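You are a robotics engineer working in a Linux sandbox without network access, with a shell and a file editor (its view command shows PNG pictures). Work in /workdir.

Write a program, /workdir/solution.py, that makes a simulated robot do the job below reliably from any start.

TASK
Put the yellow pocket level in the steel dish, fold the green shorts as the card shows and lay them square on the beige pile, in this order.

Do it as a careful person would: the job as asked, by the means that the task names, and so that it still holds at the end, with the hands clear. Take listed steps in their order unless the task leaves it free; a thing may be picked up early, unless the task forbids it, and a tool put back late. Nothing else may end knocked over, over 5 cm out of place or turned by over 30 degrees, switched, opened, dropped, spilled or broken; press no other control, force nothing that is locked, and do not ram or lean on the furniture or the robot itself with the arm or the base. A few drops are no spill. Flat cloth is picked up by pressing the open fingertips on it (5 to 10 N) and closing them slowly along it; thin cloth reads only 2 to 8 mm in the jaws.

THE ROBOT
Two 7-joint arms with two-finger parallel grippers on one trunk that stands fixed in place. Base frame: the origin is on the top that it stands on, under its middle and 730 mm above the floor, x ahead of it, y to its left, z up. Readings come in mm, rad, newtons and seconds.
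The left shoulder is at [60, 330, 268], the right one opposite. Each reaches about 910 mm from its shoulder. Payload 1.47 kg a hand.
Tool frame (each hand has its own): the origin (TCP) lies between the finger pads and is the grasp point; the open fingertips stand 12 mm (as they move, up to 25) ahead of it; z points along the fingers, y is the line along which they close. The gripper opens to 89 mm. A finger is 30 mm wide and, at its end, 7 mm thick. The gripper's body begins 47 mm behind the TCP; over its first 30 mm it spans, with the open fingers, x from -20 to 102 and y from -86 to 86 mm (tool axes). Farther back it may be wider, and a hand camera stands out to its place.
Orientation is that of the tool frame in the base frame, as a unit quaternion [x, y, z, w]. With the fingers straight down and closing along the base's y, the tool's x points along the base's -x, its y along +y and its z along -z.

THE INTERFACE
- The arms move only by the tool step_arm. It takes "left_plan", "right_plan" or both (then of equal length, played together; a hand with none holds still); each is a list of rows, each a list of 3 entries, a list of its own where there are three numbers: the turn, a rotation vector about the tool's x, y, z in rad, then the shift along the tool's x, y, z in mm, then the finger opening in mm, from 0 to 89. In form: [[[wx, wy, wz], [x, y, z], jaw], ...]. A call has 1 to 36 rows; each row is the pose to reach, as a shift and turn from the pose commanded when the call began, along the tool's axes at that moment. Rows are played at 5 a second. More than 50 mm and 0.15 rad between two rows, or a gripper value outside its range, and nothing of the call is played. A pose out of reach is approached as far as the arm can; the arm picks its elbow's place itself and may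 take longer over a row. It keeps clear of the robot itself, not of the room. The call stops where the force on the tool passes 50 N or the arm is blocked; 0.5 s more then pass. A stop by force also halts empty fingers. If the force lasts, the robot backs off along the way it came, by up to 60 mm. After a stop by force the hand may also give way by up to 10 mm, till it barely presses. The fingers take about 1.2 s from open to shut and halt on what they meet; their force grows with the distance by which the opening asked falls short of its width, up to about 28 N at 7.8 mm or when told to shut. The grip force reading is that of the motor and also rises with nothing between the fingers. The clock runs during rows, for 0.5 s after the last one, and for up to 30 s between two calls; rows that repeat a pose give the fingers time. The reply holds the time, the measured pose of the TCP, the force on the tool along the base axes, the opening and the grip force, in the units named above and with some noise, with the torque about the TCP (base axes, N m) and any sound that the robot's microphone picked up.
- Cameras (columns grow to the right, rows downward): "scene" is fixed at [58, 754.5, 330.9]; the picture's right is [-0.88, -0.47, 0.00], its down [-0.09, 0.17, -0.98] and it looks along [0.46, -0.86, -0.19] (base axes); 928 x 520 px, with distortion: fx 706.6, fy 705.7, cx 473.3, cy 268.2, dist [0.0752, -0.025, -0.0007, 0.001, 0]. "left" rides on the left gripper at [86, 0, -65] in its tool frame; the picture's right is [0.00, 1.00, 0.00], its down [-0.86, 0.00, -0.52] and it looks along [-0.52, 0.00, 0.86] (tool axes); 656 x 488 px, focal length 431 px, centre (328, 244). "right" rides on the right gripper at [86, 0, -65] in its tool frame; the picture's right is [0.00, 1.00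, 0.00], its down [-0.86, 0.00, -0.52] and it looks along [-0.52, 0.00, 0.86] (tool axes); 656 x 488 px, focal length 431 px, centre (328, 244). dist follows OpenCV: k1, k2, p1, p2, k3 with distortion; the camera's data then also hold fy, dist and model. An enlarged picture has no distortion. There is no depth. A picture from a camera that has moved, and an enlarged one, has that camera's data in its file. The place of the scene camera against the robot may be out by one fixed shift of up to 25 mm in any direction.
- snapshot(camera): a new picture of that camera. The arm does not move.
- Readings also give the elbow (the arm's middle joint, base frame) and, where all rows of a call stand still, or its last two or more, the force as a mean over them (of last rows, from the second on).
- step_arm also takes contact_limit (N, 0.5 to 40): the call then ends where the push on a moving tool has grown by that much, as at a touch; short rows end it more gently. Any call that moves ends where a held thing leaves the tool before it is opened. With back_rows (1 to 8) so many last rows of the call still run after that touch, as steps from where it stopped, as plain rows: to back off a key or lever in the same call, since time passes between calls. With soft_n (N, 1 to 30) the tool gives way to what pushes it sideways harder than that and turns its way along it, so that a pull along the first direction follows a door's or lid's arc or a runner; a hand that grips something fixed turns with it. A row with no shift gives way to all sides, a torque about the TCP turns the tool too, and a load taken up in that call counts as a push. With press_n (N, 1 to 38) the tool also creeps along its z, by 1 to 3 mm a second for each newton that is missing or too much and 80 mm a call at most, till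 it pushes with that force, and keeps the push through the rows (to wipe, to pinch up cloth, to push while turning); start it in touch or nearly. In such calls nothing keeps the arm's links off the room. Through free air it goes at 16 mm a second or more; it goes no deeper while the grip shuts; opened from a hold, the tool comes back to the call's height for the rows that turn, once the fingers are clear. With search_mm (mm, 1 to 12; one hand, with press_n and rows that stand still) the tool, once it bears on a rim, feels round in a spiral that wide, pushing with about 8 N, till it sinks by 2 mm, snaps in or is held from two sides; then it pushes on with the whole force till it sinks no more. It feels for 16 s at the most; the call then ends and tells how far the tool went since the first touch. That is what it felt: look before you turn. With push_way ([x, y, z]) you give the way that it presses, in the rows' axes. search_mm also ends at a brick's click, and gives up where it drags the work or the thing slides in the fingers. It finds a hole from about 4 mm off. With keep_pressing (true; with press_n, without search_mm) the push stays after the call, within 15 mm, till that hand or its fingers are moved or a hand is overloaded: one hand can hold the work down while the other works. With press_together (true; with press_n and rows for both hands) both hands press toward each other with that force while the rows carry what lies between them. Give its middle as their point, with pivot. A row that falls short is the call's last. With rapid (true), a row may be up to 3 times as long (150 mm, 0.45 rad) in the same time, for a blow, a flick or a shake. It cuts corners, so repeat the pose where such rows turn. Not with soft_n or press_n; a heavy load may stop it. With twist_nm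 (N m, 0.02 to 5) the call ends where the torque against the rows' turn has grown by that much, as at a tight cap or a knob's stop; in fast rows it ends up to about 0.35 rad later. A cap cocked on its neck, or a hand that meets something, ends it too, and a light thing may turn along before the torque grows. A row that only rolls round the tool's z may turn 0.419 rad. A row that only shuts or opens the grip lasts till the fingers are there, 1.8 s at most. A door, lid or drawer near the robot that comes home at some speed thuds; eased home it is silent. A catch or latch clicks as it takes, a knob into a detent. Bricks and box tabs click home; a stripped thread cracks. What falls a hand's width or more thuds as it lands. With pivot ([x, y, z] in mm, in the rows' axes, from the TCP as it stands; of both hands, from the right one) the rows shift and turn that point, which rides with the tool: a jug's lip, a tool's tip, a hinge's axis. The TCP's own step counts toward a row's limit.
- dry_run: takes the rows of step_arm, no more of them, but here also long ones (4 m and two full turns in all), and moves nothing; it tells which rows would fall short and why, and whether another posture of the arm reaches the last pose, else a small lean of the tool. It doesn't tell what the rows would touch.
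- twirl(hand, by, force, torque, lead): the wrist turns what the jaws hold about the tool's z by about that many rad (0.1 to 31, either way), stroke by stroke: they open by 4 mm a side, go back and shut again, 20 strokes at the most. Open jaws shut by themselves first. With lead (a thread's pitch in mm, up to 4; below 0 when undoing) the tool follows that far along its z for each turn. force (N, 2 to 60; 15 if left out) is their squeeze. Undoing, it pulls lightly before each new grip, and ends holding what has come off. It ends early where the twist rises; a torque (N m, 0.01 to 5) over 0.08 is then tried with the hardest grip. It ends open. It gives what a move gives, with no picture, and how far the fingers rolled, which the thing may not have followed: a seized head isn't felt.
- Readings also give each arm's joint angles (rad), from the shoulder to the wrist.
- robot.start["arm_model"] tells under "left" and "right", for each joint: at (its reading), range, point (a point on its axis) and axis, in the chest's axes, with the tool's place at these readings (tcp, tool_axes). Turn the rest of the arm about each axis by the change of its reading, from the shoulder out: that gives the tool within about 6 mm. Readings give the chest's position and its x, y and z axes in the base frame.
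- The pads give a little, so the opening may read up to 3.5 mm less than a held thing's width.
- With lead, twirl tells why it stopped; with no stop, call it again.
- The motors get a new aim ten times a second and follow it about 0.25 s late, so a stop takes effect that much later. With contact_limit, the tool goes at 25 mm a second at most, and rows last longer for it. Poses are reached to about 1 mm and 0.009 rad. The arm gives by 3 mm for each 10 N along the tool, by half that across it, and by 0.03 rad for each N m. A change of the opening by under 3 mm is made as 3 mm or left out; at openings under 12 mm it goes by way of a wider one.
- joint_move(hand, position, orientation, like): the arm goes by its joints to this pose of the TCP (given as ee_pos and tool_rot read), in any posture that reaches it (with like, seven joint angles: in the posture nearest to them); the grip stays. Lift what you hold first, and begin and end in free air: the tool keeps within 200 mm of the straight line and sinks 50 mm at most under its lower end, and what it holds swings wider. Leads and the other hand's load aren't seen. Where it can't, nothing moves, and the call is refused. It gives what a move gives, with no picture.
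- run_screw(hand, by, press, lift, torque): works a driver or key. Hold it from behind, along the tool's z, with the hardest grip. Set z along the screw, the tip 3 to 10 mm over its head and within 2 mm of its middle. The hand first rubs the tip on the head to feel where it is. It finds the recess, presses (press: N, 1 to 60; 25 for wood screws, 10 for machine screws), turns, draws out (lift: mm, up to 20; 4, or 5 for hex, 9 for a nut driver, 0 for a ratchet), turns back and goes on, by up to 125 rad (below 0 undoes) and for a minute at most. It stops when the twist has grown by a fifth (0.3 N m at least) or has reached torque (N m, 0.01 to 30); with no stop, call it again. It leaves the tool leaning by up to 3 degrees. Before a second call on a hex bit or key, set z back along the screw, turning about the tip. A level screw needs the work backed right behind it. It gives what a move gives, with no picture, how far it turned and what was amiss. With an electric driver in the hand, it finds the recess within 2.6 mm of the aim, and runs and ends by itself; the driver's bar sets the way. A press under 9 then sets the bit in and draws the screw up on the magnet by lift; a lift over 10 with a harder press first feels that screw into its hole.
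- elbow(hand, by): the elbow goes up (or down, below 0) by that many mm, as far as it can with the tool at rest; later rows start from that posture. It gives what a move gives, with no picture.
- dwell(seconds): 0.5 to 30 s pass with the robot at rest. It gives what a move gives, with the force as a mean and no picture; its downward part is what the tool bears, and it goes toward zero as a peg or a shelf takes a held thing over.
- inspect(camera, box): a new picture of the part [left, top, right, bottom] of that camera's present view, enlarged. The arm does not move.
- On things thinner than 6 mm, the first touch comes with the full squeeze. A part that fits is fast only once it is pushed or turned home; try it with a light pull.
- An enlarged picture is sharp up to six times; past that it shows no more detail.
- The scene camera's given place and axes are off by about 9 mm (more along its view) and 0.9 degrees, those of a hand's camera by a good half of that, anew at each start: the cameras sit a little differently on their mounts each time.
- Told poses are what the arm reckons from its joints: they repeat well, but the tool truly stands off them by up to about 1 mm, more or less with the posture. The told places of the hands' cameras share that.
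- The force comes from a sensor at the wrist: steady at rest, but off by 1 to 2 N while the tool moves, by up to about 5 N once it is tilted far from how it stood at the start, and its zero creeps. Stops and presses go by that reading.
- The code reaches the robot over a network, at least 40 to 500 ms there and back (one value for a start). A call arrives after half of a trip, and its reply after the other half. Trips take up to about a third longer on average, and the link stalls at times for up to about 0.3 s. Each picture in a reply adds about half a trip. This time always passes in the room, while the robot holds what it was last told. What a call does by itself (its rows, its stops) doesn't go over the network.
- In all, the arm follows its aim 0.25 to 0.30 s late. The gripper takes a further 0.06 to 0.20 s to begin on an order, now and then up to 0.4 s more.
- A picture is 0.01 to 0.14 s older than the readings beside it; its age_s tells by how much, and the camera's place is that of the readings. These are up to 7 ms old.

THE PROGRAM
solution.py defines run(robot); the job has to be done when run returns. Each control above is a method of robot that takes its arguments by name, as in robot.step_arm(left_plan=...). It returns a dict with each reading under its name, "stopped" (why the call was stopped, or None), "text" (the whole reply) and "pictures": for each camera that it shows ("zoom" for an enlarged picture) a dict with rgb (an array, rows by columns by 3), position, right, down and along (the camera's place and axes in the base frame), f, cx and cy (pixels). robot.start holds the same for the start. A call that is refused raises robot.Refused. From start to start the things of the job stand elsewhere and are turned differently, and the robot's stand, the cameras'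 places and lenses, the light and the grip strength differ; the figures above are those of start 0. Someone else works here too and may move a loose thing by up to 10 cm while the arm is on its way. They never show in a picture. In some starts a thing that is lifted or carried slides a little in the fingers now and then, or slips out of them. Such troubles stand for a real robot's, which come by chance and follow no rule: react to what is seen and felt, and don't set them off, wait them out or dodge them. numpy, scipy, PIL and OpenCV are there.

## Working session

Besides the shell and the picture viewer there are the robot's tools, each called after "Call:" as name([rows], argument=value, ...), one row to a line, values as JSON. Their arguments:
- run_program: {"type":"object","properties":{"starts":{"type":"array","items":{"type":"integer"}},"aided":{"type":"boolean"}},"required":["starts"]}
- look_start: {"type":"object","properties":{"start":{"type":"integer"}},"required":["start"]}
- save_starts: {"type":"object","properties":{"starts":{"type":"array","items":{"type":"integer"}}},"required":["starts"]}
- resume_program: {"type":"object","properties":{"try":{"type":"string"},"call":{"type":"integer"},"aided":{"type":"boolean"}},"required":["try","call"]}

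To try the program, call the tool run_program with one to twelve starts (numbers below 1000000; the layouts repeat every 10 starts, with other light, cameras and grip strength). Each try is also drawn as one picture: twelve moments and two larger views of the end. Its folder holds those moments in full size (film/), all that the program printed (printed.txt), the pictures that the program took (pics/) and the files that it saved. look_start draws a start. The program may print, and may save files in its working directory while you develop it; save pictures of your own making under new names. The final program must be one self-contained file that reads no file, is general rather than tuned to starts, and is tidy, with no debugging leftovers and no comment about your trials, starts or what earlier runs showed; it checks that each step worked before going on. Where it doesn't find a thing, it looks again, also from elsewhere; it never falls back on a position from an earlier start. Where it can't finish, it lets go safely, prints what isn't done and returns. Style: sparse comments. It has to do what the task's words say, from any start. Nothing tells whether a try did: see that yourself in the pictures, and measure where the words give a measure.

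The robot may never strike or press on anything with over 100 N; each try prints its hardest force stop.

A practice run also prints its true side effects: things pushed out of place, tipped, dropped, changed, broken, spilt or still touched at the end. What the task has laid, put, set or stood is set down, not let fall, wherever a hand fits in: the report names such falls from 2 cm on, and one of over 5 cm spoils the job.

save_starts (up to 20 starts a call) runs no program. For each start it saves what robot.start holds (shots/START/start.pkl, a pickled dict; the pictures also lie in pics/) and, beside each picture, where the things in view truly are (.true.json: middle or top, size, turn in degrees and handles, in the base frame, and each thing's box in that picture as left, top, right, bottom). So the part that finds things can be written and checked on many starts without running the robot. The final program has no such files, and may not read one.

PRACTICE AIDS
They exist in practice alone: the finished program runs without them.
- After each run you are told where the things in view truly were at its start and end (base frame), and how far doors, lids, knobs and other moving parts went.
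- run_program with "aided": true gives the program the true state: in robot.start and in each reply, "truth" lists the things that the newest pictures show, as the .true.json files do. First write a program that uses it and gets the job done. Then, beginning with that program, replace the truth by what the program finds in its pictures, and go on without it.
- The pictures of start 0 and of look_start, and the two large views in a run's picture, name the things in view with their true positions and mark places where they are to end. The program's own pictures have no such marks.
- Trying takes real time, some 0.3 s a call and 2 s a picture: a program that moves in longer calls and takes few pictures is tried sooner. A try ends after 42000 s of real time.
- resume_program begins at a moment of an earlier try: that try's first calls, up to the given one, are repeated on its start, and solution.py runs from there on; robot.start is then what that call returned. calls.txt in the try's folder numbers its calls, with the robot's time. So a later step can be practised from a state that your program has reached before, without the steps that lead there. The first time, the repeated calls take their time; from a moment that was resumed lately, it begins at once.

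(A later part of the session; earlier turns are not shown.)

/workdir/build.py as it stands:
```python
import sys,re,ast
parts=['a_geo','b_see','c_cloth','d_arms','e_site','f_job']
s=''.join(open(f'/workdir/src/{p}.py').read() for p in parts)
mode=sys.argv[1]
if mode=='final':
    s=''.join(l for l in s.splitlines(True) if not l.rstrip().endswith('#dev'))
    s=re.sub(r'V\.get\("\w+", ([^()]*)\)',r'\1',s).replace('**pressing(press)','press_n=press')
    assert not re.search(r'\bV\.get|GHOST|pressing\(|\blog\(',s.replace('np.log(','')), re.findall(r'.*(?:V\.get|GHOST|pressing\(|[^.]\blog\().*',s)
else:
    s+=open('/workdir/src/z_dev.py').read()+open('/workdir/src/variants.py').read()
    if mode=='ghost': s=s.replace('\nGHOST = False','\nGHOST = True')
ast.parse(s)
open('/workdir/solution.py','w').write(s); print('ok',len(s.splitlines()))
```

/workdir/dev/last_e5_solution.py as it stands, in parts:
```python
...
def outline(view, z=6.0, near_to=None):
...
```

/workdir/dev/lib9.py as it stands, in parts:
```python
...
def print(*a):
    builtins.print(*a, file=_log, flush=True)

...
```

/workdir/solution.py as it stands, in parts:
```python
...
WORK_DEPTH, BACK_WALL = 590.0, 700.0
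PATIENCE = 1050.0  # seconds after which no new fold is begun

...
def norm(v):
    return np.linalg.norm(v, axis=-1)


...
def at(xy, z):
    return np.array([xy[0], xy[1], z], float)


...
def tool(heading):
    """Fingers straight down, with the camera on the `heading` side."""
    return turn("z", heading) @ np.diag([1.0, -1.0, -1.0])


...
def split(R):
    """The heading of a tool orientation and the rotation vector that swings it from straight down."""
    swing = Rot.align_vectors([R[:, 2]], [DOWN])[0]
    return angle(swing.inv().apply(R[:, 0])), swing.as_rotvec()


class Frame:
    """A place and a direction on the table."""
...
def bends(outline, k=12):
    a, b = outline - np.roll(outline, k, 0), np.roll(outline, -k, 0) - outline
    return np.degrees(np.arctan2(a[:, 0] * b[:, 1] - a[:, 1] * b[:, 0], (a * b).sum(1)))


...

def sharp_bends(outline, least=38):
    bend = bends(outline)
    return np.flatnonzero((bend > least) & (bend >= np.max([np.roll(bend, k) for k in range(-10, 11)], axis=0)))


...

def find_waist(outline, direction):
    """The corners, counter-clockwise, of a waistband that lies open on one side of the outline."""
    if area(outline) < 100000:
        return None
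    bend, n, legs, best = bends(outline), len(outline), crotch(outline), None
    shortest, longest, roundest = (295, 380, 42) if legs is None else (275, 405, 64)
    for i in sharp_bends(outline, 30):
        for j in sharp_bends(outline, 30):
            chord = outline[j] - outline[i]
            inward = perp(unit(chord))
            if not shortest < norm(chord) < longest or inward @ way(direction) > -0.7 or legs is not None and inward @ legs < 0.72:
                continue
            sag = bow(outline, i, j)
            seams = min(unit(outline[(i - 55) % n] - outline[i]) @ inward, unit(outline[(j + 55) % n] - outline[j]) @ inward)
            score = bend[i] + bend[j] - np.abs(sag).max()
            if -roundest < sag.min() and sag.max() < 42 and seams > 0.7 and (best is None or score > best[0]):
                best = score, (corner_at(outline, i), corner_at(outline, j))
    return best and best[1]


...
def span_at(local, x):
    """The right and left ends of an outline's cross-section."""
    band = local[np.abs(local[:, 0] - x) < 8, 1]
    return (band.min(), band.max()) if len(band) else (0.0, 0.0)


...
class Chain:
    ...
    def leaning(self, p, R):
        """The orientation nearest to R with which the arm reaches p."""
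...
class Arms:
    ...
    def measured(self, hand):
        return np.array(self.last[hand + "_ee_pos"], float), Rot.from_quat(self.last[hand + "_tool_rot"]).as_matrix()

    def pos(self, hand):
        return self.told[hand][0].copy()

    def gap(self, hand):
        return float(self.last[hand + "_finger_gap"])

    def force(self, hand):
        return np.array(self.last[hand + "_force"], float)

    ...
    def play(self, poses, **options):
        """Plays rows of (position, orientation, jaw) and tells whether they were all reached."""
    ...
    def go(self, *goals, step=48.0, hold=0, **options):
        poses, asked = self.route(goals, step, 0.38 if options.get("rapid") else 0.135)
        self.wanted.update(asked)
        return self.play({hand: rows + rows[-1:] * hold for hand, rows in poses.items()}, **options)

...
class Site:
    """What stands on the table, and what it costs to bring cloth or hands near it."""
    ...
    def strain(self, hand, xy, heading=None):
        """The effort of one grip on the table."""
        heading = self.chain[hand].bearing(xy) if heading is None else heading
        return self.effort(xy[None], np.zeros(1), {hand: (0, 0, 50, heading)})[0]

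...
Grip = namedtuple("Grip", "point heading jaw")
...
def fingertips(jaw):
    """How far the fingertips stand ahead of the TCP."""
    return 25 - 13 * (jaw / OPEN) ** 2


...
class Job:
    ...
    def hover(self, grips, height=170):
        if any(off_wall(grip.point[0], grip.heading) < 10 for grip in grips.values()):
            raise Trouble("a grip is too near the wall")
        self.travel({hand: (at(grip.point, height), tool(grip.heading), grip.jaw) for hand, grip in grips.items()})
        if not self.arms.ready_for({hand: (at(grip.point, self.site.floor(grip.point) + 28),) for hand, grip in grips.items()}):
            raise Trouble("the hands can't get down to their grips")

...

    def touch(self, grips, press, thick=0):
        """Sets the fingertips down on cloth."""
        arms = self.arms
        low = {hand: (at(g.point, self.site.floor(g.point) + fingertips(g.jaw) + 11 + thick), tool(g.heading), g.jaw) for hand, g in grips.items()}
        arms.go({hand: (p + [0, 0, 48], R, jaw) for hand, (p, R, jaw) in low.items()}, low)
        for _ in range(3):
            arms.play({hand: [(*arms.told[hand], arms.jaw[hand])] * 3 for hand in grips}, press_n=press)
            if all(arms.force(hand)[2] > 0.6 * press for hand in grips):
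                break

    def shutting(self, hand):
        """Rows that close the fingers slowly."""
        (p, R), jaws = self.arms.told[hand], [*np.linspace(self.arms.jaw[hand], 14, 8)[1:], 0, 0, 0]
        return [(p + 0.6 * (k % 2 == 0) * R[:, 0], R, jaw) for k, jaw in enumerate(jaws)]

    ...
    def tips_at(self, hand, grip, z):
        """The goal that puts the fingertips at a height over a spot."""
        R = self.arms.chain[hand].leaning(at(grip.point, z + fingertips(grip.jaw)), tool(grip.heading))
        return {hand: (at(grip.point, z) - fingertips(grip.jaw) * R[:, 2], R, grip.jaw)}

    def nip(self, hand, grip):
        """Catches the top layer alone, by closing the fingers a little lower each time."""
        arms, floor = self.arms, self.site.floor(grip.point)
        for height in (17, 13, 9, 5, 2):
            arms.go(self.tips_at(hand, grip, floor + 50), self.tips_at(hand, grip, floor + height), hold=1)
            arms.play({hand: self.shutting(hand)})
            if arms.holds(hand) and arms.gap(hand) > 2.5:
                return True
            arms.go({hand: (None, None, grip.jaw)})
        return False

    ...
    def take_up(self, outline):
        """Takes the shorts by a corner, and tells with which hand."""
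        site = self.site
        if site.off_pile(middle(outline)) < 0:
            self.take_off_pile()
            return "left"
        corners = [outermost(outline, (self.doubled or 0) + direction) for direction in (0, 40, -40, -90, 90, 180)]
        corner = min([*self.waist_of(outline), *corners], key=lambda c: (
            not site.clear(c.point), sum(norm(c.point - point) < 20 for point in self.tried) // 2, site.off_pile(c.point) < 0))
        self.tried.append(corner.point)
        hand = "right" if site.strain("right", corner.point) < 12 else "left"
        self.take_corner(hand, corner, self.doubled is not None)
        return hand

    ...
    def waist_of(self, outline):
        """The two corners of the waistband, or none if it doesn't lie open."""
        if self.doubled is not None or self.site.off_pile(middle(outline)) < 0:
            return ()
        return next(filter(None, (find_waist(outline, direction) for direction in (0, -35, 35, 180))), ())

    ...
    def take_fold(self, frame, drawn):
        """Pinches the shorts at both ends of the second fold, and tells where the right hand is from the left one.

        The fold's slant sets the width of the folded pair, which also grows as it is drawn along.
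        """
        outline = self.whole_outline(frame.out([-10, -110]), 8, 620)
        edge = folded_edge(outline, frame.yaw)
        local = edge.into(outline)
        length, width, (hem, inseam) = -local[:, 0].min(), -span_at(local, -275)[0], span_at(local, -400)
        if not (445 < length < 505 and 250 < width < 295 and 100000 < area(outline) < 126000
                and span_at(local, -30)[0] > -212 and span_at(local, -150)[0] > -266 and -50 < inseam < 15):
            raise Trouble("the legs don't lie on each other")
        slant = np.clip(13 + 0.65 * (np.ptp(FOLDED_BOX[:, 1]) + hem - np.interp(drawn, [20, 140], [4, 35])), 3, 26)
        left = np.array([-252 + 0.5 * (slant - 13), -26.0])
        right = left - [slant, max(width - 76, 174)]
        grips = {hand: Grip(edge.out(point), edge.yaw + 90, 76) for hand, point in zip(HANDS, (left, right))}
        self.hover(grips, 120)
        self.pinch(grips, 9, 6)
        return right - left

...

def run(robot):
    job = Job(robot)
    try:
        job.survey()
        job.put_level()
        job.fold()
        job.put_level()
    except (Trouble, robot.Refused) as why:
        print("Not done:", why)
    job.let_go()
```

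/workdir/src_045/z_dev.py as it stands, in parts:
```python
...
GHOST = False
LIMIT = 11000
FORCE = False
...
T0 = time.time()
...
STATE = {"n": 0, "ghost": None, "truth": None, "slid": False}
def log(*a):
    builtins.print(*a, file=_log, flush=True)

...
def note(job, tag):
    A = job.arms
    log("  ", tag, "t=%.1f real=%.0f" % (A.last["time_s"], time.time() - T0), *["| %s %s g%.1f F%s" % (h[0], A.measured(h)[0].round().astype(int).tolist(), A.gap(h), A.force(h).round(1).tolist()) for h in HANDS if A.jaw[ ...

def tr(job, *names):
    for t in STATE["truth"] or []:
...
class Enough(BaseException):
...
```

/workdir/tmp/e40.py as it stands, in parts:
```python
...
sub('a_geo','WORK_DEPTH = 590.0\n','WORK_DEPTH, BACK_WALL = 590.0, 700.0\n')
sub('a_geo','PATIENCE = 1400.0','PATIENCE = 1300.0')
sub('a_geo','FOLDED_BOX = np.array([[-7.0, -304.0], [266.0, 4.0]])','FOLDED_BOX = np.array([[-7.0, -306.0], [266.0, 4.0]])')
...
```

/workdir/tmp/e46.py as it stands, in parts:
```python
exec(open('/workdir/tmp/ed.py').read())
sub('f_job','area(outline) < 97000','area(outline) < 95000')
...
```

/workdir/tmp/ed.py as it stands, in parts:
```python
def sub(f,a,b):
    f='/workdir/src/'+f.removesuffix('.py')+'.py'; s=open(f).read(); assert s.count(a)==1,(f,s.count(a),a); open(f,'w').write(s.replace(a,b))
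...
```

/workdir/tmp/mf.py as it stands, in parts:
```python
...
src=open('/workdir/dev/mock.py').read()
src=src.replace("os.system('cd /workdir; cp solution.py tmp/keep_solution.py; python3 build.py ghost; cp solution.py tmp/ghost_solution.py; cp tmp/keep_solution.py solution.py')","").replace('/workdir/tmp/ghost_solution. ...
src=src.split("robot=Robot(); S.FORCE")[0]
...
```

View /workdir/tmp/a.png

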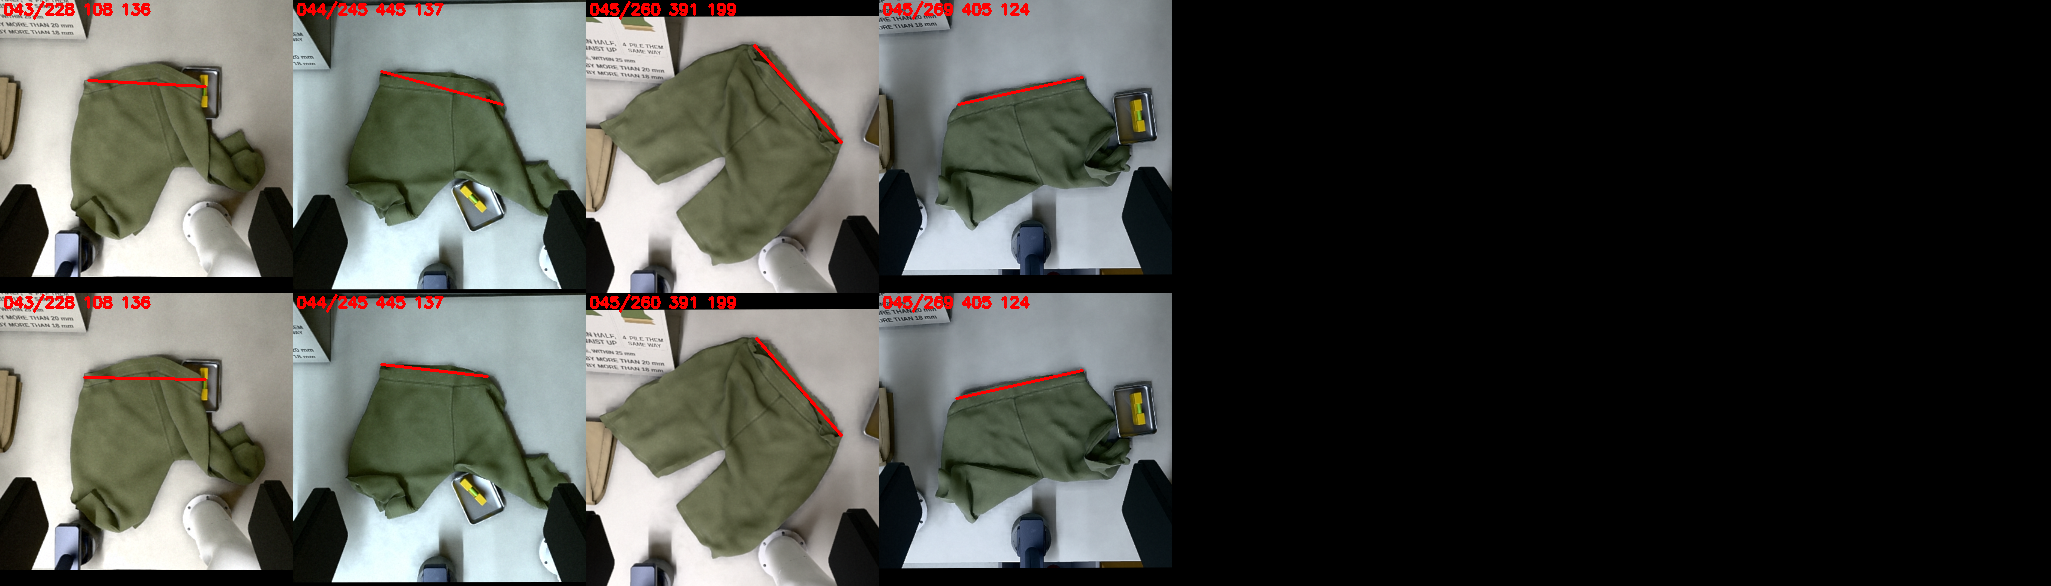

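```bash
cd /workdir; cp -r src src_045_backup 2>/dev/null; python3 - <<'E'
exec(open('/workdir/tmp/ed.py').read())
print(open('/workdir/tmp/ed.py').read())
sub('a_geo','PATIENCE = 1050.0','PATIENCE = 1400.0')
sub('c_cloth','''def sharp_bends(outline, least=38):
    bend = bends(outline)
    return np.flatnonzero((bend > least) & (bend >= np.max([np.roll(bend, k) for k in range(-10, 11)], axis=0)))
''','''def peaks(bend, least=30):
    return np.flatnonzero((bend > least) & (bend >= np.max([np.roll(bend, k) for k in range(-10, 11)], axis=0)))
''')
sub('c_cloth','''def find_waist(outline, direction):
    """The corners, counter-clockwise, of a waistband that lies open on one side of the outline."""''','''def find_waist(outline, direction, stretch=12):
    """The corners, counter-clockwise, of a waistband that lies open on one side; a longer stretch also finds round ones."""''')
sub('c_cloth','bend, n, legs, best = bends(outline), len','bend, n, legs, best = bends(outline, stretch), len')
sub('c_cloth','''    for i in sharp_bends(outline, 30):
        for j in sharp_bends(outline, 30):''','''    for i in peaks(bend):
        for j in peaks(bend):''')
sub('f_job','(find_waist(outline, direction) for direction in (0, -35, 35, 180))','(find_waist(outline, direction, stretch) for stretch in (12, 24) for direction in (0, -35, 35, 180))')
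sub('f_job','''hand = "right" if site.strain("right", corner.point) < 12 else "left"''','''hand = "right" if site.strain("right", corner.point) < max(site.strain("left", corner.point), 12) else "left"''')
sub('f_job','''    def touch(self, grips, press, thick=0):''','''    def ground(self, hand, grip):
        """The height of the point between the fingertips when the lower one touches down."""
        floor = self.site.floor(grip.point)
        R = self.arms.chain[hand].leaning(at(grip.point, floor + fingertips(grip.jaw)), tool(grip.heading))
        return floor + np.abs(R[2, :2]) @ [15, grip.jaw / 2 + 7]

    def touch(self, grips, press, thick=0):''')
sub('f_job','at(g.point, self.site.floor(g.point) + fingertips(g.jaw) + 11 + thick)','at(g.point, self.ground(hand, g) + fingertips(g.jaw) + 11 + thick)')
sub('f_job','''        arms, floor = self.arms, self.site.floor(grip.point)
        for height in (17, 13, 9, 5, 2):
            arms.go(self.tips_at(hand, grip, floor + 50), self.tips_at(hand, grip, floor + height), hold=1)''','''        arms, ground = self.arms, self.ground(hand, grip)
        for height in (17, 13, 9, 5, 2):
            arms.go(*(self.tips_at(hand, grip, ground + z) for z in (50, height + 12, height + 4, height)), hold=1)''')
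sub('f_job','span_at(local, -30)[0] > -212','span_at(local, -30)[0] > -218')
E
grep -n "sharp_bends" src/*.py; python3 build.py final; diff final_045.py solution.py; python3 tmp/mf.py 044_start247 | tail -5; grep -h "^== " runs/043_start225/log.txt | tail -3
```

```text
def sub(f,a,b):
    f='/workdir/src/'+f.removesuffix('.py')+'.py'; s=open(f).read(); assert s.count(a)==1,(f,s.count(a),a); open(f,'w').write(s.replace(a,b))
def block(f,start,end,new):
    f='/workdir/src/'+f.removesuffix('.py')+'.py'; s=open(f).read(); assert s.count(start)==1,(f,start); i=s.index(start); j=s.index(end,i+1) if end else len(s); open(f,'w').write(s[:i]+new+s[j:])

ok 1496
24c24
< PATIENCE = 1050.0  # seconds after which no new fold is begun
---
> PATIENCE = 1400.0  # seconds after which no new fold is begun
339,340c339
< def sharp_bends(outline, least=38):
<     bend = bends(outline)
---
> def peaks(bend, least=30):
357,358c356,357
< def find_waist(outline, direction):
<     """The corners, counter-clockwise, of a waistband that lies open on one side of the outline."""
---
> def find_waist(outline, direction, stretch=12):
>     """The corners, counter-clockwise, of a waistband that lies open on one side; a longer stretch also finds round ones."""
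361c360
<     bend, n, legs, best = bends(outline), len(outline), crotch(outline), None
---
>     bend, n, legs, best = bends(outline, stretch), len(outline), crotch(outline), None
363,364c362,363
<     for i in sharp_bends(outline, 30):
<         for j in sharp_bends(outline, 30):
---
>     for i in peaks(bend):
>         for j in peaks(bend):
1075a1075,1080
>     def ground(self, hand, grip):
>         """The height of the point between the fingertips when the lower one touches down."""
>         floor = self.site.floor(grip.point)
>         R = self.arms.chain[hand].leaning(at(grip.point, floor + fingertips(grip.jaw)), tool(grip.heading))
>         return floor + np.abs(R[2, :2]) @ [15, grip.jaw / 2 + 7]
> 
1079c1084
<         low = {hand: (at(g.point, self.site.floor(g.point) + fingertips(g.jaw) + 11 + thick), tool(g.heading), g.jaw) for hand, g in grips.items()}
---
>         low = {hand: (at(g.point, self.ground(hand, g) + fingertips(g.jaw) + 11 + thick), tool(g.heading), g.jaw) for hand, g in grips.items()}
1112c1117
<         arms, floor = self.arms, self.site.floor(grip.point)
---
>         arms, ground = self.arms, self.ground(hand, grip)
1114c1119
<             arms.go(self.tips_at(hand, grip, floor + 50), self.tips_at(hand, grip, floor + height), hold=1)
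---
>             arms.go(*(self.tips_at(hand, grip, ground + z) for z in (50, height + 12, height + 4, height)), hold=1)
1283c1288
<         hand = "right" if site.strain("right", corner.point) < 12 else "left"
---
>         hand = "right" if site.strain("right", corner.point) < max(site.strain("left", corner.point), 12) else "left"
1339c1344
<         return next(filter(None, (find_waist(outline, direction) for direction in (0, -35, 35, 180))), ())
---
>         return next(filter(None, (find_waist(outline, direction, stretch) for stretch in (12, 24) for direction in (0, -35, 35, 180))), ())
1400c1405
<                 and span_at(local, -30)[0] > -212 and span_at(local, -150)[0] > -266 and -50 < inseam < 15):
---
>                 and span_at(local, -30)[0] > -218 and span_at(local, -150)[0] > -266 and -50 < inseam < 15):
undefined []
unused ['namedtuple', 'run']
done 93 242.19999999999987 pictures left 1
== k10T t=372.4 real=7041 area 39442
== k11B t=404.3 real=8073 area 95810
== k12H t=411.5 real=8148 area 97909
```

```bash
cd /workdir; cp solution.py final_046.py; python3 - <<'E'
s=open('/workdir/final_046.py').read()
s=s[:s.index('def run(robot):')]+'''def run(robot):
    job = Job(robot)
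    arms = job.arms
    job.site = Site(arms.chain, Frame((613, 193), -1), Frame((398, -304), 0), Frame((238, 475), 0))
    grip = Grip(np.array([594.0, -222.0]), -155, 54)
    def show(tag):
        p, R = arms.measured("left")
        print(tag, "t", arms.last["time_s"], "stopped", arms.last["stopped"], "tip mid z %.1f" % (p + fingertips(arms.gap("left")) * R[:, 2])[2],
              "lean %.1f" % np.degrees(norm(split(R)[1])), "F", arms.force("left"), "gap", arms.gap("left"))
    job.hover({"left": grip})
    ground = job.ground("left", grip)
    print("ground", ground)
    arms.go(*(job.tips_at("left", grip, ground + z) for z in (50, 22, 14)), hold=1); show("above")
    arms.go(job.tips_at("left", grip, ground - 6), step=3, contact_limit=4); show("probe")
    if arms.last["stopped"] and (arms.pos("left") + fingertips(54) * arms.told["left"][1][:, 2])[2] < ground + 5:
        arms.go(*(job.tips_at("left", grip, ground + z) for z in (50, 14, 6, 2)), hold=2); show("lowest nip")
        arms.play({"left": job.shutting("left")}); show("shut")
    arms.go({"left": (arms.pos("left") + [0, 0, 60],)})
'''
open('/workdir/solution.py','w').write(s)
E
```

```text
(no output)
```

Call:
run_program(starts=[278], aided=true)

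```text
start 278: the program ran to its end; ended at 20 s after 9 calls; force stops 0; side effects: none; picture: runs/046_start278/film.png
truly, at the start (base frame, mm): yellow pocket level middle [147.0, -170.0, 16.0], turned -135.0 degrees; steel dish top [400.0, -306.0, 4.0], turned -91.0 degrees; green work shorts middle [338.0, -16.0, 27.0], its own corners (two of the hem, then the upper outer ends) [[306.0, 8.0, 1.0], [281.0, -96.0, 1.0], [470.0, -57.0, 2.0], [374.0, 53.0, 1.0]], the middle of its top edge [426.0, 88.0, 1.0], 24% lying open; steel dish middle [400.0, -306.0, 10.0], turned -91.0 degrees; folding card middle [620.0, 200.0, 130.0], turned -90.0 degrees; folded beige shorts middle [369.0, 318.0, 24.0], turned -90.0 degrees; folded beige shorts middle [350.0, 305.0, 8.0], turned -93.0 degrees
truly, at the end (base frame, mm): yellow pocket level middle [147.0, -170.0, 16.0], turned -135.0 degrees; steel dish top [400.0, -306.0, 4.0], turned -91.0 degrees; green work shorts middle [338.0, -16.0, 27.0], its own corners (two of the hem, then the upper outer ends) [[306.0, 8.0, 1.0], [281.0, -96.0, 1.0], [470.0, -57.0, 2.0], [374.0, 53.0, 1.0]], the middle of its top edge [426.0, 88.0, 1.0], 24% lying open; steel dish middle [400.0, -306.0, 10.0], turned -91.0 degrees; folding card middle [620.0, 200.0, 130.0], turned -90.0 degrees
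ground 8.532475185701193
above t 10.2 stopped None tip mid z 23.4 lean 13.6 F [-0.1 -0.3  0.2] gap 54.0
probe t 12.5 stopped stopped in row 7 (left hand): the force on the tool changed by as much as was asked; the commanded pose now lies on the row's line, as far along as the tool got tip mid z 9.4 lean 13.4 F [-0.2 -0.3  0.5] gap 54.0
lowest nip t 14.8 stopped None tip mid z 10.1 lean 13.3 F [-0.1 -0.2 -0.1] gap 54.0
shut t 18.3 stopped None tip mid z 5.8 lean 13.3 F [ 0.1 -0.5  0.1] gap 0.0
```

```bash
cd /workdir; cp final_046.py solution.py
```

```text
(no output)
```

```bash
cd /workdir; cat src/variants.py; sed -i 's/^LIMIT = .*/LIMIT = 12000/' src/z_dev.py; grep -n "^LIMIT\|^FORCE\|^GHOST" src/z_dev.py; grep -n "V.get" src/f_job.py src/e_site.py | cut -c1-170; ls runs | grep -o "start[0-9]*" | sort -u | grep "start2[89][0-9]"; python3 build.py dev; python3 -c "
import os; os.chdir('/workdir/tmp'); exec(open('/workdir/solution.py').read()); print('loads', LIMIT, FORCE, GHOST, PATIENCE)"
```

```text
VARIANT = {(68.0, -730.5, 302.3, 487.4, -77.7, 235.4): {'rin': 34}, (385.5, -68.8, 360.8, 341.6, 191.3, 361.1): {'rin': 34}, (411.0, -211.9, 318.0, 382.4, 84.0, 291.6): {'rin': 34}, (410.9, -213.0, 291.2, 412.9, 208.4, 318.3): {'rin': 34}, (358.0, -158.3, 326.9, 342.6, 190.0, 341.0): {'rin': 34}, (361.3, -151.0, 321.2, 402.7, 228.0, 281.6): {'rin': 34}, (432.6, -243.0, 310.6, 443.5, 131.1, 272.0): {'rin': 34}, (406.4, -221.7, 259.5, 439.2, 146.7, 259.0): {'rin': 34}, (435.6, -157.2, 279.5, 363.5, 145.6, 310.7): {'rin': 50}, (435.9, -376.8, 290.7, 389.5, 46.8, 282.2): {'rin': 50}, (427.9, -243.3, 273.2, 374.9, 114.6, 349.6): {'rin': 50}, (433.3, -164.0, 265.2, 375.2, 111.7, 306.2): {'rin': 50}}
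def variant(robot):
    p = np.r_[robot.start['right_ee_pos'], robot.start['left_ee_pos']]
    k = min(VARIANT, key=lambda k: np.linalg.norm(p - k))
    return VARIANT[k] if np.linalg.norm(p - k) < 3 else {}
6:GHOST = False
7:LIMIT = 12000
8:FORCE = False
src/f_job.py:555:        left = np.array([-252 + V.get("shift", 0.5) * (slant - 13), -26.0])
src/f_job.py:558:        grips = {hand: Grip(edge.out(point), edge.yaw + 90, V.get("jaw", 76)) for hand, point in zip(HANDS, (left, right))}
src/e_site.py:45:    low = V.get("low", 285)
ok 1662
loads 12000 False False 1400.0
```

```bash
cd /workdir; python3 - <<'E'
exec(open('/workdir/tmp/ed.py').read())
sub('z_dev','''    A = job.arms
''','''    A = job.arms
    if time.time() - T0 > 15800 and not STATE.get("cut") and tag != "pat":
        STATE["cut"] = True; log("HARD CUT"); raise Enough()
''')
sub('z_dev','LIMIT = 12000','LIMIT = 12300')
E
python3 build.py dev; python3 -c "
import os; os.chdir('/workdir/tmp'); exec(open('/workdir/solution.py').read()); print('loads', LIMIT)"
```

```text
ok 1664
loads 12300
```

Call:
run_program(starts=[290,298,280,281,282,283,284,285,286,287,288,289])

```text
start 290: the program ran to its end; ended at 511 s after 254 calls; force stops 0; side effects: none; picture: runs/047_start290/film.png
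truly, at the start (base frame, mm): yellow pocket level middle [279.0, -401.0, 16.0], turned 145.0 degrees; steel dish top [407.0, -601.0, 4.0], turned -113.0 degrees; green work shorts middle [326.0, -117.0, 27.0], its own corners (two of the hem, then the upper outer ends) [[300.0, -87.0, 1.0], [252.0, -182.0, 1.0], [446.0, -187.0, 2.0], [377.0, -58.0, 1.0]], the middle of its top edge [436.0, -36.0, 1.0], 24% lying open; folding card middle [612.0, 145.0, 130.0], turned -95.0 degrees; folded beige shorts middle [345.0, 255.0, 24.0], turned -95.0 degrees; folded beige shorts middle [325.0, 249.0, 8.0], turned -97.0 degrees
truly, at the end (base frame, mm): yellow pocket level middle [413.0, -609.0, 20.0], turned 155.0 degrees; steel dish top [407.0, -601.0, 4.0], turned -113.0 degrees; green work shorts middle [333.0, 274.0, 42.0], its own corners (two of the hem, then the upper outer ends) [[411.0, 124.0, 42.0], [388.0, 123.0, 39.0], [458.0, 229.0, 48.0], [477.0, 239.0, 35.0]], the middle of its top edge [483.0, 397.0, 45.0], 30% lying open; steel dish middle [407.0, -601.0, 10.0], turned -113.0 degrees; folded beige shorts middle [345.0, 255.0, 24.0], turned -95.0 degrees; folded beige shorts middle [325.0, 249.0, 8.0], turned -97.0 degrees

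start 298: the program ran to its end; ended at 333 s after 187 calls; force stops 0; side effects: none; picture: runs/047_start298/film.png
truly, at the start (base frame, mm): yellow pocket level middle [147.0, -170.0, 16.0], turned -135.0 degrees; steel dish top [400.0, -306.0, 4.0], turned -91.0 degrees; green work shorts middle [338.0, -16.0, 27.0], its own corners (two of the hem, then the upper outer ends) [[306.0, 8.0, 1.0], [281.0, -96.0, 1.0], [470.0, -57.0, 2.0], [374.0, 53.0, 1.0]], the middle of its top edge [426.0, 88.0, 1.0], 24% lying open; steel dish middle [400.0, -306.0, 10.0], turned -91.0 degrees; folding card middle [620.0, 200.0, 130.0], turned -90.0 degrees
truly, at the end (base frame, mm): yellow pocket level middle [422.0, -297.0, 20.0], turned 176.0 degrees; steel dish top [400.0, -305.0, 4.0], turned -91.0 degrees; green work shorts middle [361.0, 334.0, 43.0], its own corners (two of the hem, then the upper outer ends) [[446.0, 180.0, 36.0], [407.0, 184.0, 35.0], [509.0, 311.0, 48.0], [510.0, 290.0, 32.0]], the middle of its top edge [498.0, 471.0, 38.0], 31% lying open; steel dish middle [400.0, -305.0, 10.0], turned -91.0 degrees; folded beige shorts middle [369.0, 318.0, 24.0], turned -90.0 degrees; folded beige shorts middle [350.0, 305.0, 8.0], turned -93.0 degrees

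start 280: the program ran to its end; ended at 305 s after 181 calls; force stops 0; side effects: none; picture: runs/047_start280/film.png
truly, at the start (base frame, mm): yellow pocket level middle [279.0, -401.0, 16.0], turned 145.0 degrees; steel dish top [407.0, -601.0, 4.0], turned -113.0 degrees; green work shorts middle [326.0, -117.0, 27.0], its own corners (two of the hem, then the upper outer ends) [[300.0, -87.0, 1.0], [252.0, -182.0, 1.0], [446.0, -187.0, 2.0], [377.0, -58.0, 1.0]], the middle of its top edge [436.0, -36.0, 1.0], 24% lying open; folding card middle [612.0, 145.0, 130.0], turned -95.0 degrees; folded beige shorts middle [345.0, 255.0, 24.0], turned -95.0 degrees; folded beige shorts middle [325.0, 249.0, 8.0], turned -97.0 degrees
truly, at the end (base frame, mm): yellow pocket level middle [406.0, -605.0, 20.0], turned 155.0 degrees; steel dish top [407.0, -601.0, 4.0], turned -113.0 degrees; green work shorts middle [333.0, 276.0, 42.0], its own corners (two of the hem, then the upper outer ends) [[413.0, 126.0, 41.0], [349.0, 150.0, 33.0], [477.0, 225.0, 45.0], [463.0, 230.0, 35.0]], the middle of its top edge [483.0, 386.0, 37.0], 31% lying open; steel dish middle [407.0, -601.0, 10.0], turned -113.0 degrees; folded beige shorts middle [345.0, 255.0, 24.0], turned -95.0 degrees; folded beige shorts middle [325.0, 249.0, 8.0], turned -97.0 degrees

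start 281: the program ran to its end; ended at 376 s after 187 calls; force stops 0; side effects: none; picture: runs/047_start281/film.png
truly, at the start (base frame, mm): yellow pocket level middle [373.0, -72.0, 16.0], turned -42.0 degrees; steel dish top [140.0, -160.0, 4.0], turned -80.0 degrees; green work shorts middle [303.0, 218.0, 27.0], its own corners (two of the hem, then the upper outer ends) [[271.0, 243.0, 1.0], [242.0, 140.0, 1.0], [433.0, 172.0, 2.0], [341.0, 286.0, 1.0]], the middle of its top edge [395.0, 318.0, 1.0], 24% lying open; folding card middle [542.0, 535.0, 130.0], turned -85.0 degrees; steel dish middle [140.0, -160.0, 10.0], turned -80.0 degrees
truly, at the end (base frame, mm): yellow pocket level middle [154.0, -167.0, 20.0], turned 10.0 degrees; steel dish top [140.0, -160.0, 4.0], turned -80.0 degrees; green work shorts middle [222.0, 626.0, 42.0], its own corners (two of the hem, then the upper outer ends) [[323.0, 488.0, 30.0], [274.0, 457.0, 42.0], [341.0, 564.0, 58.0], [350.0, 574.0, 43.0]], the middle of its top edge [365.0, 732.0, 34.0], 30% lying open; steel dish middle [140.0, -160.0, 10.0], turned -80.0 degrees; folding card middle [542.0, 535.0, 130.0], turned -85.0 degrees; folded beige shorts middle [227.0, 604.0, 24.0], turned -95.0 degrees; folded beige shorts middle [207.0, 599.0, 8.0], turned -98.0 degrees

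start 282: the program ran to its end; ended at 365 s after 203 calls; force stops 0; side effects: none; picture: runs/047_start282/film.png
truly, at the start (base frame, mm): yellow pocket level middle [344.0, -123.0, 16.0], turned -94.0 degrees; green work shorts middle [338.0, 153.0, 27.0], its own corners (two of the hem, then the upper outer ends) [[308.0, 180.0, 1.0], [273.0, 79.0, 1.0], [465.0, 99.0, 2.0], [381.0, 219.0, 1.0]], the middle of its top edge [436.0, 248.0, 1.0], 24% lying open; steel dish middle [266.0, -310.0, 10.0], turned -64.0 degrees
truly, at the end (base frame, mm): yellow pocket level middle [204.0, -414.0, 20.0], turned -135.0 degrees; steel dish top [206.0, -413.0, 4.0], turned -46.0 degrees; green work shorts middle [325.0, 517.0, 41.0], its own corners (two of the hem, then the upper outer ends) [[363.0, 358.0, 42.0], [330.0, 342.0, 47.0], [453.0, 440.0, 44.0], [442.0, 443.0, 36.0]], the middle of its top edge [491.0, 593.0, 35.0], 31% lying open; folded beige shorts middle [326.0, 499.0, 24.0], turned -104.0 degrees; folded beige shorts middle [313.0, 501.0, 8.0], turned -107.0 degrees; folding card middle [626.0, 422.0, 130.0], turned -94.0 degrees

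start 283: the program ran to its end; ended at 323 s after 183 calls; force stops 0; side effects: none; picture: runs/047_start283/film.png
truly, at the start (base frame, mm): yellow pocket level middle [227.0, -83.0, 16.0], turned 154.0 degrees; steel dish top [318.0, -234.0, 4.0], turned -178.0 degrees; green work shorts middle [294.0, 156.0, 27.0], its own corners (two of the hem, then the upper outer ends) [[269.0, 187.0, 1.0], [220.0, 92.0, 1.0], [413.0, 85.0, 2.0], [346.0, 215.0, 1.0]], the middle of its top edge [405.0, 236.0, 1.0], 24% lying open; steel dish middle [318.0, -234.0, 10.0], turned -178.0 degrees
truly, at the end (base frame, mm): yellow pocket level middle [321.0, -233.0, 20.0], turned -90.0 degrees; steel dish top [318.0, -234.0, 4.0], turned -178.0 degrees; green work shorts middle [351.0, 535.0, 42.0], its own corners (two of the hem, then the upper outer ends) [[429.0, 388.0, 31.0], [400.0, 382.0, 34.0], [478.0, 470.0, 39.0], [488.0, 490.0, 39.0]], the middle of its top edge [494.0, 655.0, 41.0], 30% lying open; steel dish middle [318.0, -234.0, 10.0], turned -178.0 degrees; folded beige shorts middle [354.0, 509.0, 24.0], turned -98.0 degrees; folded beige shorts middle [337.0, 506.0, 8.0], turned -100.0 degrees

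start 284: the program ran to its end; ended at 335 s after 186 calls; force stops 0; side effects: none; picture: runs/047_start284/film.png
truly, at the start (base frame, mm): yellow pocket level middle [241.0, -124.0, 16.0], turned 55.0 degrees; steel dish top [386.0, -207.0, 4.0], turned -106.0 degrees; green work shorts middle [293.0, 217.0, 27.0], its own corners (two of the hem, then the upper outer ends) [[263.0, 243.0, 1.0], [228.0, 143.0, 1.0], [420.0, 162.0, 2.0], [336.0, 282.0, 1.0]], the middle of its top edge [391.0, 311.0, 1.0], 24% lying open; steel dish middle [386.0, -207.0, 10.0], turned -106.0 degrees; folding card middle [561.0, 528.0, 130.0], turned -87.0 degrees
truly, at the end (base frame, mm): yellow pocket level middle [388.0, -185.0, 13.0], turned -15.0 degrees; steel dish top [386.0, -207.0, 4.0], turned -106.0 degrees; green work shorts middle [188.0, 606.0, 43.0], its own corners (two of the hem, then the upper outer ends) [[329.0, 517.0, 46.0], [269.0, 442.0, 26.0], [351.0, 620.0, 35.0], [324.0, 616.0, 38.0]], the middle of its top edge [264.0, 761.0, 45.0], 31% lying open; steel dish middle [386.0, -207.0, 10.0], turned -106.0 degrees; folding card middle [561.0, 528.0, 130.0], turned -87.0 degrees; folded beige shorts middle [202.0, 598.0, 24.0], turned -67.0 degrees; folded beige shorts middle [181.0, 593.0, 8.0], turned -70.0 degrees

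start 285: the program ran to its end; ended at 387 s after 196 calls; force stops 0; side effects: none; picture: runs/047_start285/film.png
truly, at the start (base frame, mm): yellow pocket level middle [417.0, -161.0, 16.0], turned 72.0 degrees; green work shorts middle [339.0, 148.0, 27.0], its own corners (two of the hem, then the upper outer ends) [[314.0, 179.0, 1.0], [264.0, 85.0, 1.0], [458.0, 76.0, 2.0], [392.0, 206.0, 1.0]], the middle of its top edge [451.0, 227.0, 1.0], 24% lying open; steel dish middle [186.0, -99.0, 10.0], turned 114.0 degrees; folding card middle [645.0, 479.0, 130.0], turned -91.0 degrees; folded beige shorts middle [355.0, 545.0, 24.0], turned -73.0 degrees; folded beige shorts middle [338.0, 538.0, 8.0], turned -75.0 degrees
truly, at the end (base frame, mm): yellow pocket level middle [207.0, -95.0, 20.0], turned 29.0 degrees; steel dish top [186.0, -99.0, 4.0], turned 115.0 degrees; green work shorts middle [338.0, 568.0, 43.0], its own corners (two of the hem, then the upper outer ends) [[430.0, 469.0, 34.0], [402.0, 438.0, 34.0], [482.0, 570.0, 43.0], [476.0, 590.0, 37.0]], the middle of its top edge [425.0, 735.0, 35.0], 29% lying open; steel dish middle [186.0, -99.0, 10.0], turned 115.0 degrees

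start 286: the program ran to its end; ended at 355 s after 186 calls; force stops 0; side effects: none; picture: runs/047_start286/film.png
truly, at the start (base frame, mm): yellow pocket level middle [276.0, -66.0, 16.0], turned -144.0 degrees; steel dish top [323.0, -267.0, 4.0], turned -109.0 degrees; green work shorts middle [302.0, 158.0, 27.0], its own corners (two of the hem, then the upper outer ends) [[271.0, 183.0, 1.0], [240.0, 81.0, 1.0], [432.0, 109.0, 2.0], [342.0, 224.0, 1.0]], the middle of its top edge [396.0, 256.0, 1.0], 24% lying open; steel dish middle [323.0, -267.0, 10.0], turned -109.0 degrees; folding card middle [570.0, 542.0, 130.0], turned -92.0 degrees
truly, at the end (base frame, mm): yellow pocket level middle [332.0, -279.0, 20.0], turned 160.0 degrees; steel dish top [323.0, -267.0, 4.0], turned -109.0 degrees; green work shorts middle [176.0, 609.0, 42.0], its own corners (two of the hem, then the upper outer ends) [[263.0, 467.0, 35.0], [211.0, 437.0, 49.0], [282.0, 520.0, 62.0], [287.0, 532.0, 38.0]], the middle of its top edge [338.0, 689.0, 38.0], 30% lying open; steel dish middle [323.0, -267.0, 10.0], turned -109.0 degrees; folding card middle [570.0, 542.0, 130.0], turned -92.0 degrees; folded beige shorts middle [180.0, 599.0, 24.0], turned -98.0 degrees; folded beige shorts middle [165.0, 594.0, 8.0], turned -101.0 degrees

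start 287: the program ran to its end; ended at 344 s after 183 calls; force stops 0; side effects: none; picture: runs/047_start287/film.png
truly, at the start (base frame, mm): yellow pocket level middle [198.0, -185.0, 16.0], turned -168.0 degrees; steel dish top [330.0, -230.0, 4.0], turned -153.0 degrees; green work shorts middle [361.0, 179.0, 27.0], its own corners (two of the hem, then the upper outer ends) [[331.0, 205.0, 1.0], [298.0, 104.0, 1.0], [490.0, 127.0, 2.0], [403.0, 245.0, 1.0]], the middle of its top edge [457.0, 275.0, 1.0], 24% lying open; steel dish middle [330.0, -230.0, 10.0], turned -153.0 degrees
truly, at the end (base frame, mm): yellow pocket level middle [342.0, -247.0, 20.0], turned 115.0 degrees; steel dish top [330.0, -230.0, 4.0], turned -153.0 degrees; green work shorts middle [303.0, 526.0, 41.0], its own corners (two of the hem, then the upper outer ends) [[381.0, 369.0, 27.0], [355.0, 340.0, 32.0], [431.0, 471.0, 44.0], [436.0, 490.0, 38.0]], the middle of its top edge [440.0, 651.0, 39.0], 31% lying open; steel dish middle [330.0, -230.0, 10.0], turned -153.0 degrees; folded beige shorts middle [310.0, 507.0, 24.0], turned -94.0 degrees; folded beige shorts middle [289.0, 500.0, 8.0], turned -97.0 degrees

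start 288: the program ran to its end; ended at 728 s after 257 calls; force stops 0; side effects: none; picture: runs/047_start288/film.png
truly, at the start (base frame, mm): yellow pocket level middle [147.0, -170.0, 16.0], turned -135.0 degrees; steel dish top [400.0, -306.0, 4.0], turned -91.0 degrees; green work shorts middle [338.0, -16.0, 27.0], its own corners (two of the hem, then the upper outer ends) [[306.0, 8.0, 1.0], [281.0, -96.0, 1.0], [470.0, -57.0, 2.0], [374.0, 53.0, 1.0]], the middle of its top edge [426.0, 88.0, 1.0], 24% lying open; steel dish middle [400.0, -306.0, 10.0], turned -91.0 degrees; folding card middle [620.0, 200.0, 130.0], turned -90.0 degrees
truly, at the end (base frame, mm): yellow pocket level middle [403.0, -314.0, 20.0], turned 179.0 degrees; steel dish top [400.0, -305.0, 4.0], turned -91.0 degrees; green work shorts middle [404.0, -27.0, 17.0], its own corners (two of the hem, then the upper outer ends) [[609.0, -265.0, 13.0], [476.0, 240.0, 28.0], [260.0, -2.0, 11.0], [269.0, -189.0, 2.0]], the middle of its top edge [206.0, -68.0, 1.0], 52% lying open; steel dish middle [400.0, -305.0, 10.0], turned -91.0 degrees
Setback with the shorts: the cloth slipped out of the fingers
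Setback with the shorts: no hem corner came free
Not done: enough

start 289: the program ran to its end; ended at 656 s after 304 calls; force stops 0; side effects: none; picture: runs/047_start289/film.png
truly, at the start (base frame, mm): yellow pocket level middle [61.0, -172.0, 16.0], turned 145.0 degrees; steel dish top [313.0, -265.0, 4.0], turned -80.0 degrees; green work shorts middle [316.0, 119.0, 27.0], its own corners (two of the hem, then the upper outer ends) [[280.0, 135.0, 1.0], [277.0, 29.0, 1.0], [454.0, 106.0, 2.0], [337.0, 194.0, 1.0]], the middle of its top edge [381.0, 239.0, 1.0], 24% lying open; steel dish middle [313.0, -265.0, 10.0], turned -80.0 degrees; folding card middle [616.0, 419.0, 130.0], turned -86.0 degrees
truly, at the end (base frame, mm): yellow pocket level middle [323.0, -272.0, 20.0], turned 8.0 degrees; steel dish top [315.0, -268.0, 4.0], turned -83.0 degrees; green work shorts middle [294.0, 529.0, 43.0], its own corners (two of the hem, then the upper outer ends) [[351.0, 401.0, 44.0], [409.0, 406.0, 35.0], [439.0, 530.0, 36.0], [435.0, 502.0, 51.0]], the middle of its top edge [401.0, 680.0, 46.0], 30% lying open; steel dish middle [315.0, -268.0, 10.0], turned -83.0 degrees; folded beige shorts middle [306.0, 510.0, 24.0], turned -81.0 degrees; folded beige shorts middle [291.0, 500.0, 8.0], turned -83.0 degrees; folding card middle [616.0, 419.0, 130.0], turned -86.0 degrees
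Setback with the shorts: no hem corner came free
```

```bash
cd /workdir; python3 build.py final; cmp solution.py final_046.py && echo restored
```

```text
ok 1496
restored
```

```bash
cd /workdir; for s in 290 298 280 281 282 283 284 285 286 287 289; do echo "== $s"; grep -h "proud\|drag\|TROUBLE\|PASSED\|!!" runs/047_start$s/log.txt | cut -c1-170 | tail -8; done; python3 - <<'E'
import cv2,glob,numpy as np
T=[]
for s in (290,298,280,281,282,283,284,285,286,287,289):
    f=sorted(glob.glob(f'/workdir/runs/047_start{s}/k*F.png'))[-1]
    im=cv2.resize(cv2.imread(f),(480,480)); cv2.putText(im,str(s),(5,26),0,0.9,(0,0,255),2); T.append(im)
T.append(T[0]*0)
cv2.imwrite('/workdir/tmp/a.png',np.vstack([np.hstack(T[i:i+4]) for i in (0,4,8)]))
E
```

```text
== 290
   drag [0. 0. 0.]
   proud [-2.4 -8.1 -4.9 -2.6] size [ -7.3 -10.7] turn 3.4 miss 5.3
   drag [0. 0. 0.]
   proud [ 0.8 -8.2 -2.2 -2.6] size [ -1.4 -10.8] turn 3.6 miss 4.3
PASSED
== 298
   !! stopped in row 1 (right hand): the force on the tool changed by as much as was asked; the commanded pose now lies on the row's line, as far along as the tool got
   !! stopped in row 1 (right hand): the force on the tool changed by as much as was asked; the commanded pose now lies on the row's line, as far along as the tool got
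   drag [0. 0. 0.]
   proud [ 0.1 -6.9  8.2  1.9] size [ 8.3 -5. ] turn 2.7 miss 3.7
   drag [0. 0. 0.]
   proud [-0.3 -5.8  9.8  2.9] size [ 9.5 -2.9] turn 3.2 miss 3.3
PASSED
== 280
   drag [0. 0. 0.]
   proud [  4.  -10.6  -3.9  -0.3] size [  0.1 -11. ] turn 1.9 miss 5.1
   drag [0. 0. 0.]
   proud [  5.9 -10.6  -0.5   1.3] size [ 5.5 -9.3] turn 2.1 miss 4.5
PASSED
== 281
   !! stopped in row 1 (right hand): the force on the tool changed by as much as was asked; the commanded pose now lies on the row's line, as far along as the tool got
   !! stopped in row 1 (right hand): the force on the tool changed by as much as was asked; the commanded pose now lies on the row's line, as far along as the tool got
   drag [0. 0. 0.]
   proud [-9.3 -1.6  1.4  0.8] size [-7.9 -0.8] turn 2.2 miss 6.7
   drag [0. 0. 0.]
   proud [-8.2 -3.   0.8  2.6] size [-7.4 -0.4] turn 3.0 miss 6.5
PASSED
== 282
   !! stopped in row 1 (right hand): the force on the tool changed by as much as was asked; the commanded pose now lies on the row's line, as far along as the tool got
   !! stopped in row 1 (right hand): the force on the tool changed by as much as was asked; the commanded pose now lies on the row's line, as far along as the tool got
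   !! stopped in row 1 (right hand): the force on the tool changed by as much as was asked; the commanded pose now lies on the row's line, as far along as the tool got
   drag [0. 0. 0.]
   proud [-8.5  5.8  1.7 -4.9] size [-6.8  0.9] turn 1.2 miss 4.2
   drag [0. 0. 0.]
   proud [-6.8  5.6  5.8 -4.7] size [-1.   0.9] turn 1.6 miss 3.6
PASSED
== 283
   drag [0. 0. 0.]
   proud [-4.5 -9.2 -3.  10.7] size [-7.5  1.6] turn 6.0 miss 5.1
   drag [0. 0. 0.]
   proud [-3.  -9.2  1.8 10.5] size [-1.1  1.3] turn 5.9 miss 4.5
PASSED
== 284
   !! stopped in row 1 (right hand): the force on the tool changed by as much as was asked; the commanded pose now lies on the row's line, as far along as the tool got
   drag [0. 0. 0.]
   proud [-5.5 13.7  7.2 -5.1] size [1.8 8.6] turn 2.7 miss 7.9
   drag [0. 0. 0.]
   proud [-2.4 13.2  7.8 -6. ] size [5.5 7.2] turn 1.1 miss 6.8
PASSED
== 285
   !! stopped in row 1 (right hand): the force on the tool changed by as much as was asked; the commanded pose now lies on the row's line, as far along as the tool got
   drag [0. 0. 0.]
   proud [ -6.7 -21.4  -2.9  10.7] size [ -9.6 -10.7] turn 4.4 miss 8.4
   drag [0. 0. 0.]
   proud [ -6.5 -21.1  -0.8  10.9] size [ -7.3 -10.2] turn 4.6 miss 7.9
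PASSED
== 286
   !! stopped in row 1 (right hand): the force on the tool changed by as much as was asked; the commanded pose now lies on the row's line, as far along as the tool got
   !! stopped in row 1 (right hand): the force on the tool changed by as much as was asked; the commanded pose now lies on the row's line, as far along as the tool got
   drag [0. 0. 0.]
   proud [5.8 9.4 7.5 1.2] size [13.3 10.6] turn -3.3 miss 6.7
   drag [0. 0. 0.]
   proud [ 9.1 10.   7.4  0.4] size [16.5 10.3] turn -3.3 miss 6.6
PASSED
== 287
   !! stopped in row 1 (right hand): the force on the tool changed by as much as was asked; the commanded pose now lies on the row's line, as far along as the tool got
   drag [0. 0. 0.]
   proud [-6.   6.  -2.7  3.5] size [-8.7  9.5] turn 4.1 miss 5.9
   drag [0. 0. 0.]
   proud [-3.   6.9 -1.4  3.3] size [-4.4 10.2] turn 4.2 miss 5.6
PASSED
== 289
   !! stopped in row 1 (right hand): the force on the tool changed by as much as was asked; the commanded pose now lies on the row's line, as far along as the tool got
TROUBLE no hem corner came free
   drag [0. 0. 0.]
   proud [-8.4 -4.  -6.   7.4] size [-14.5   3.4] turn 6.8 miss 5.7
   drag [0. 0. 0.]
   proud [-5.  -3.  -1.6  8.1] size [-6.6  5. ] turn 6.4 miss 5.2
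PASSED
```

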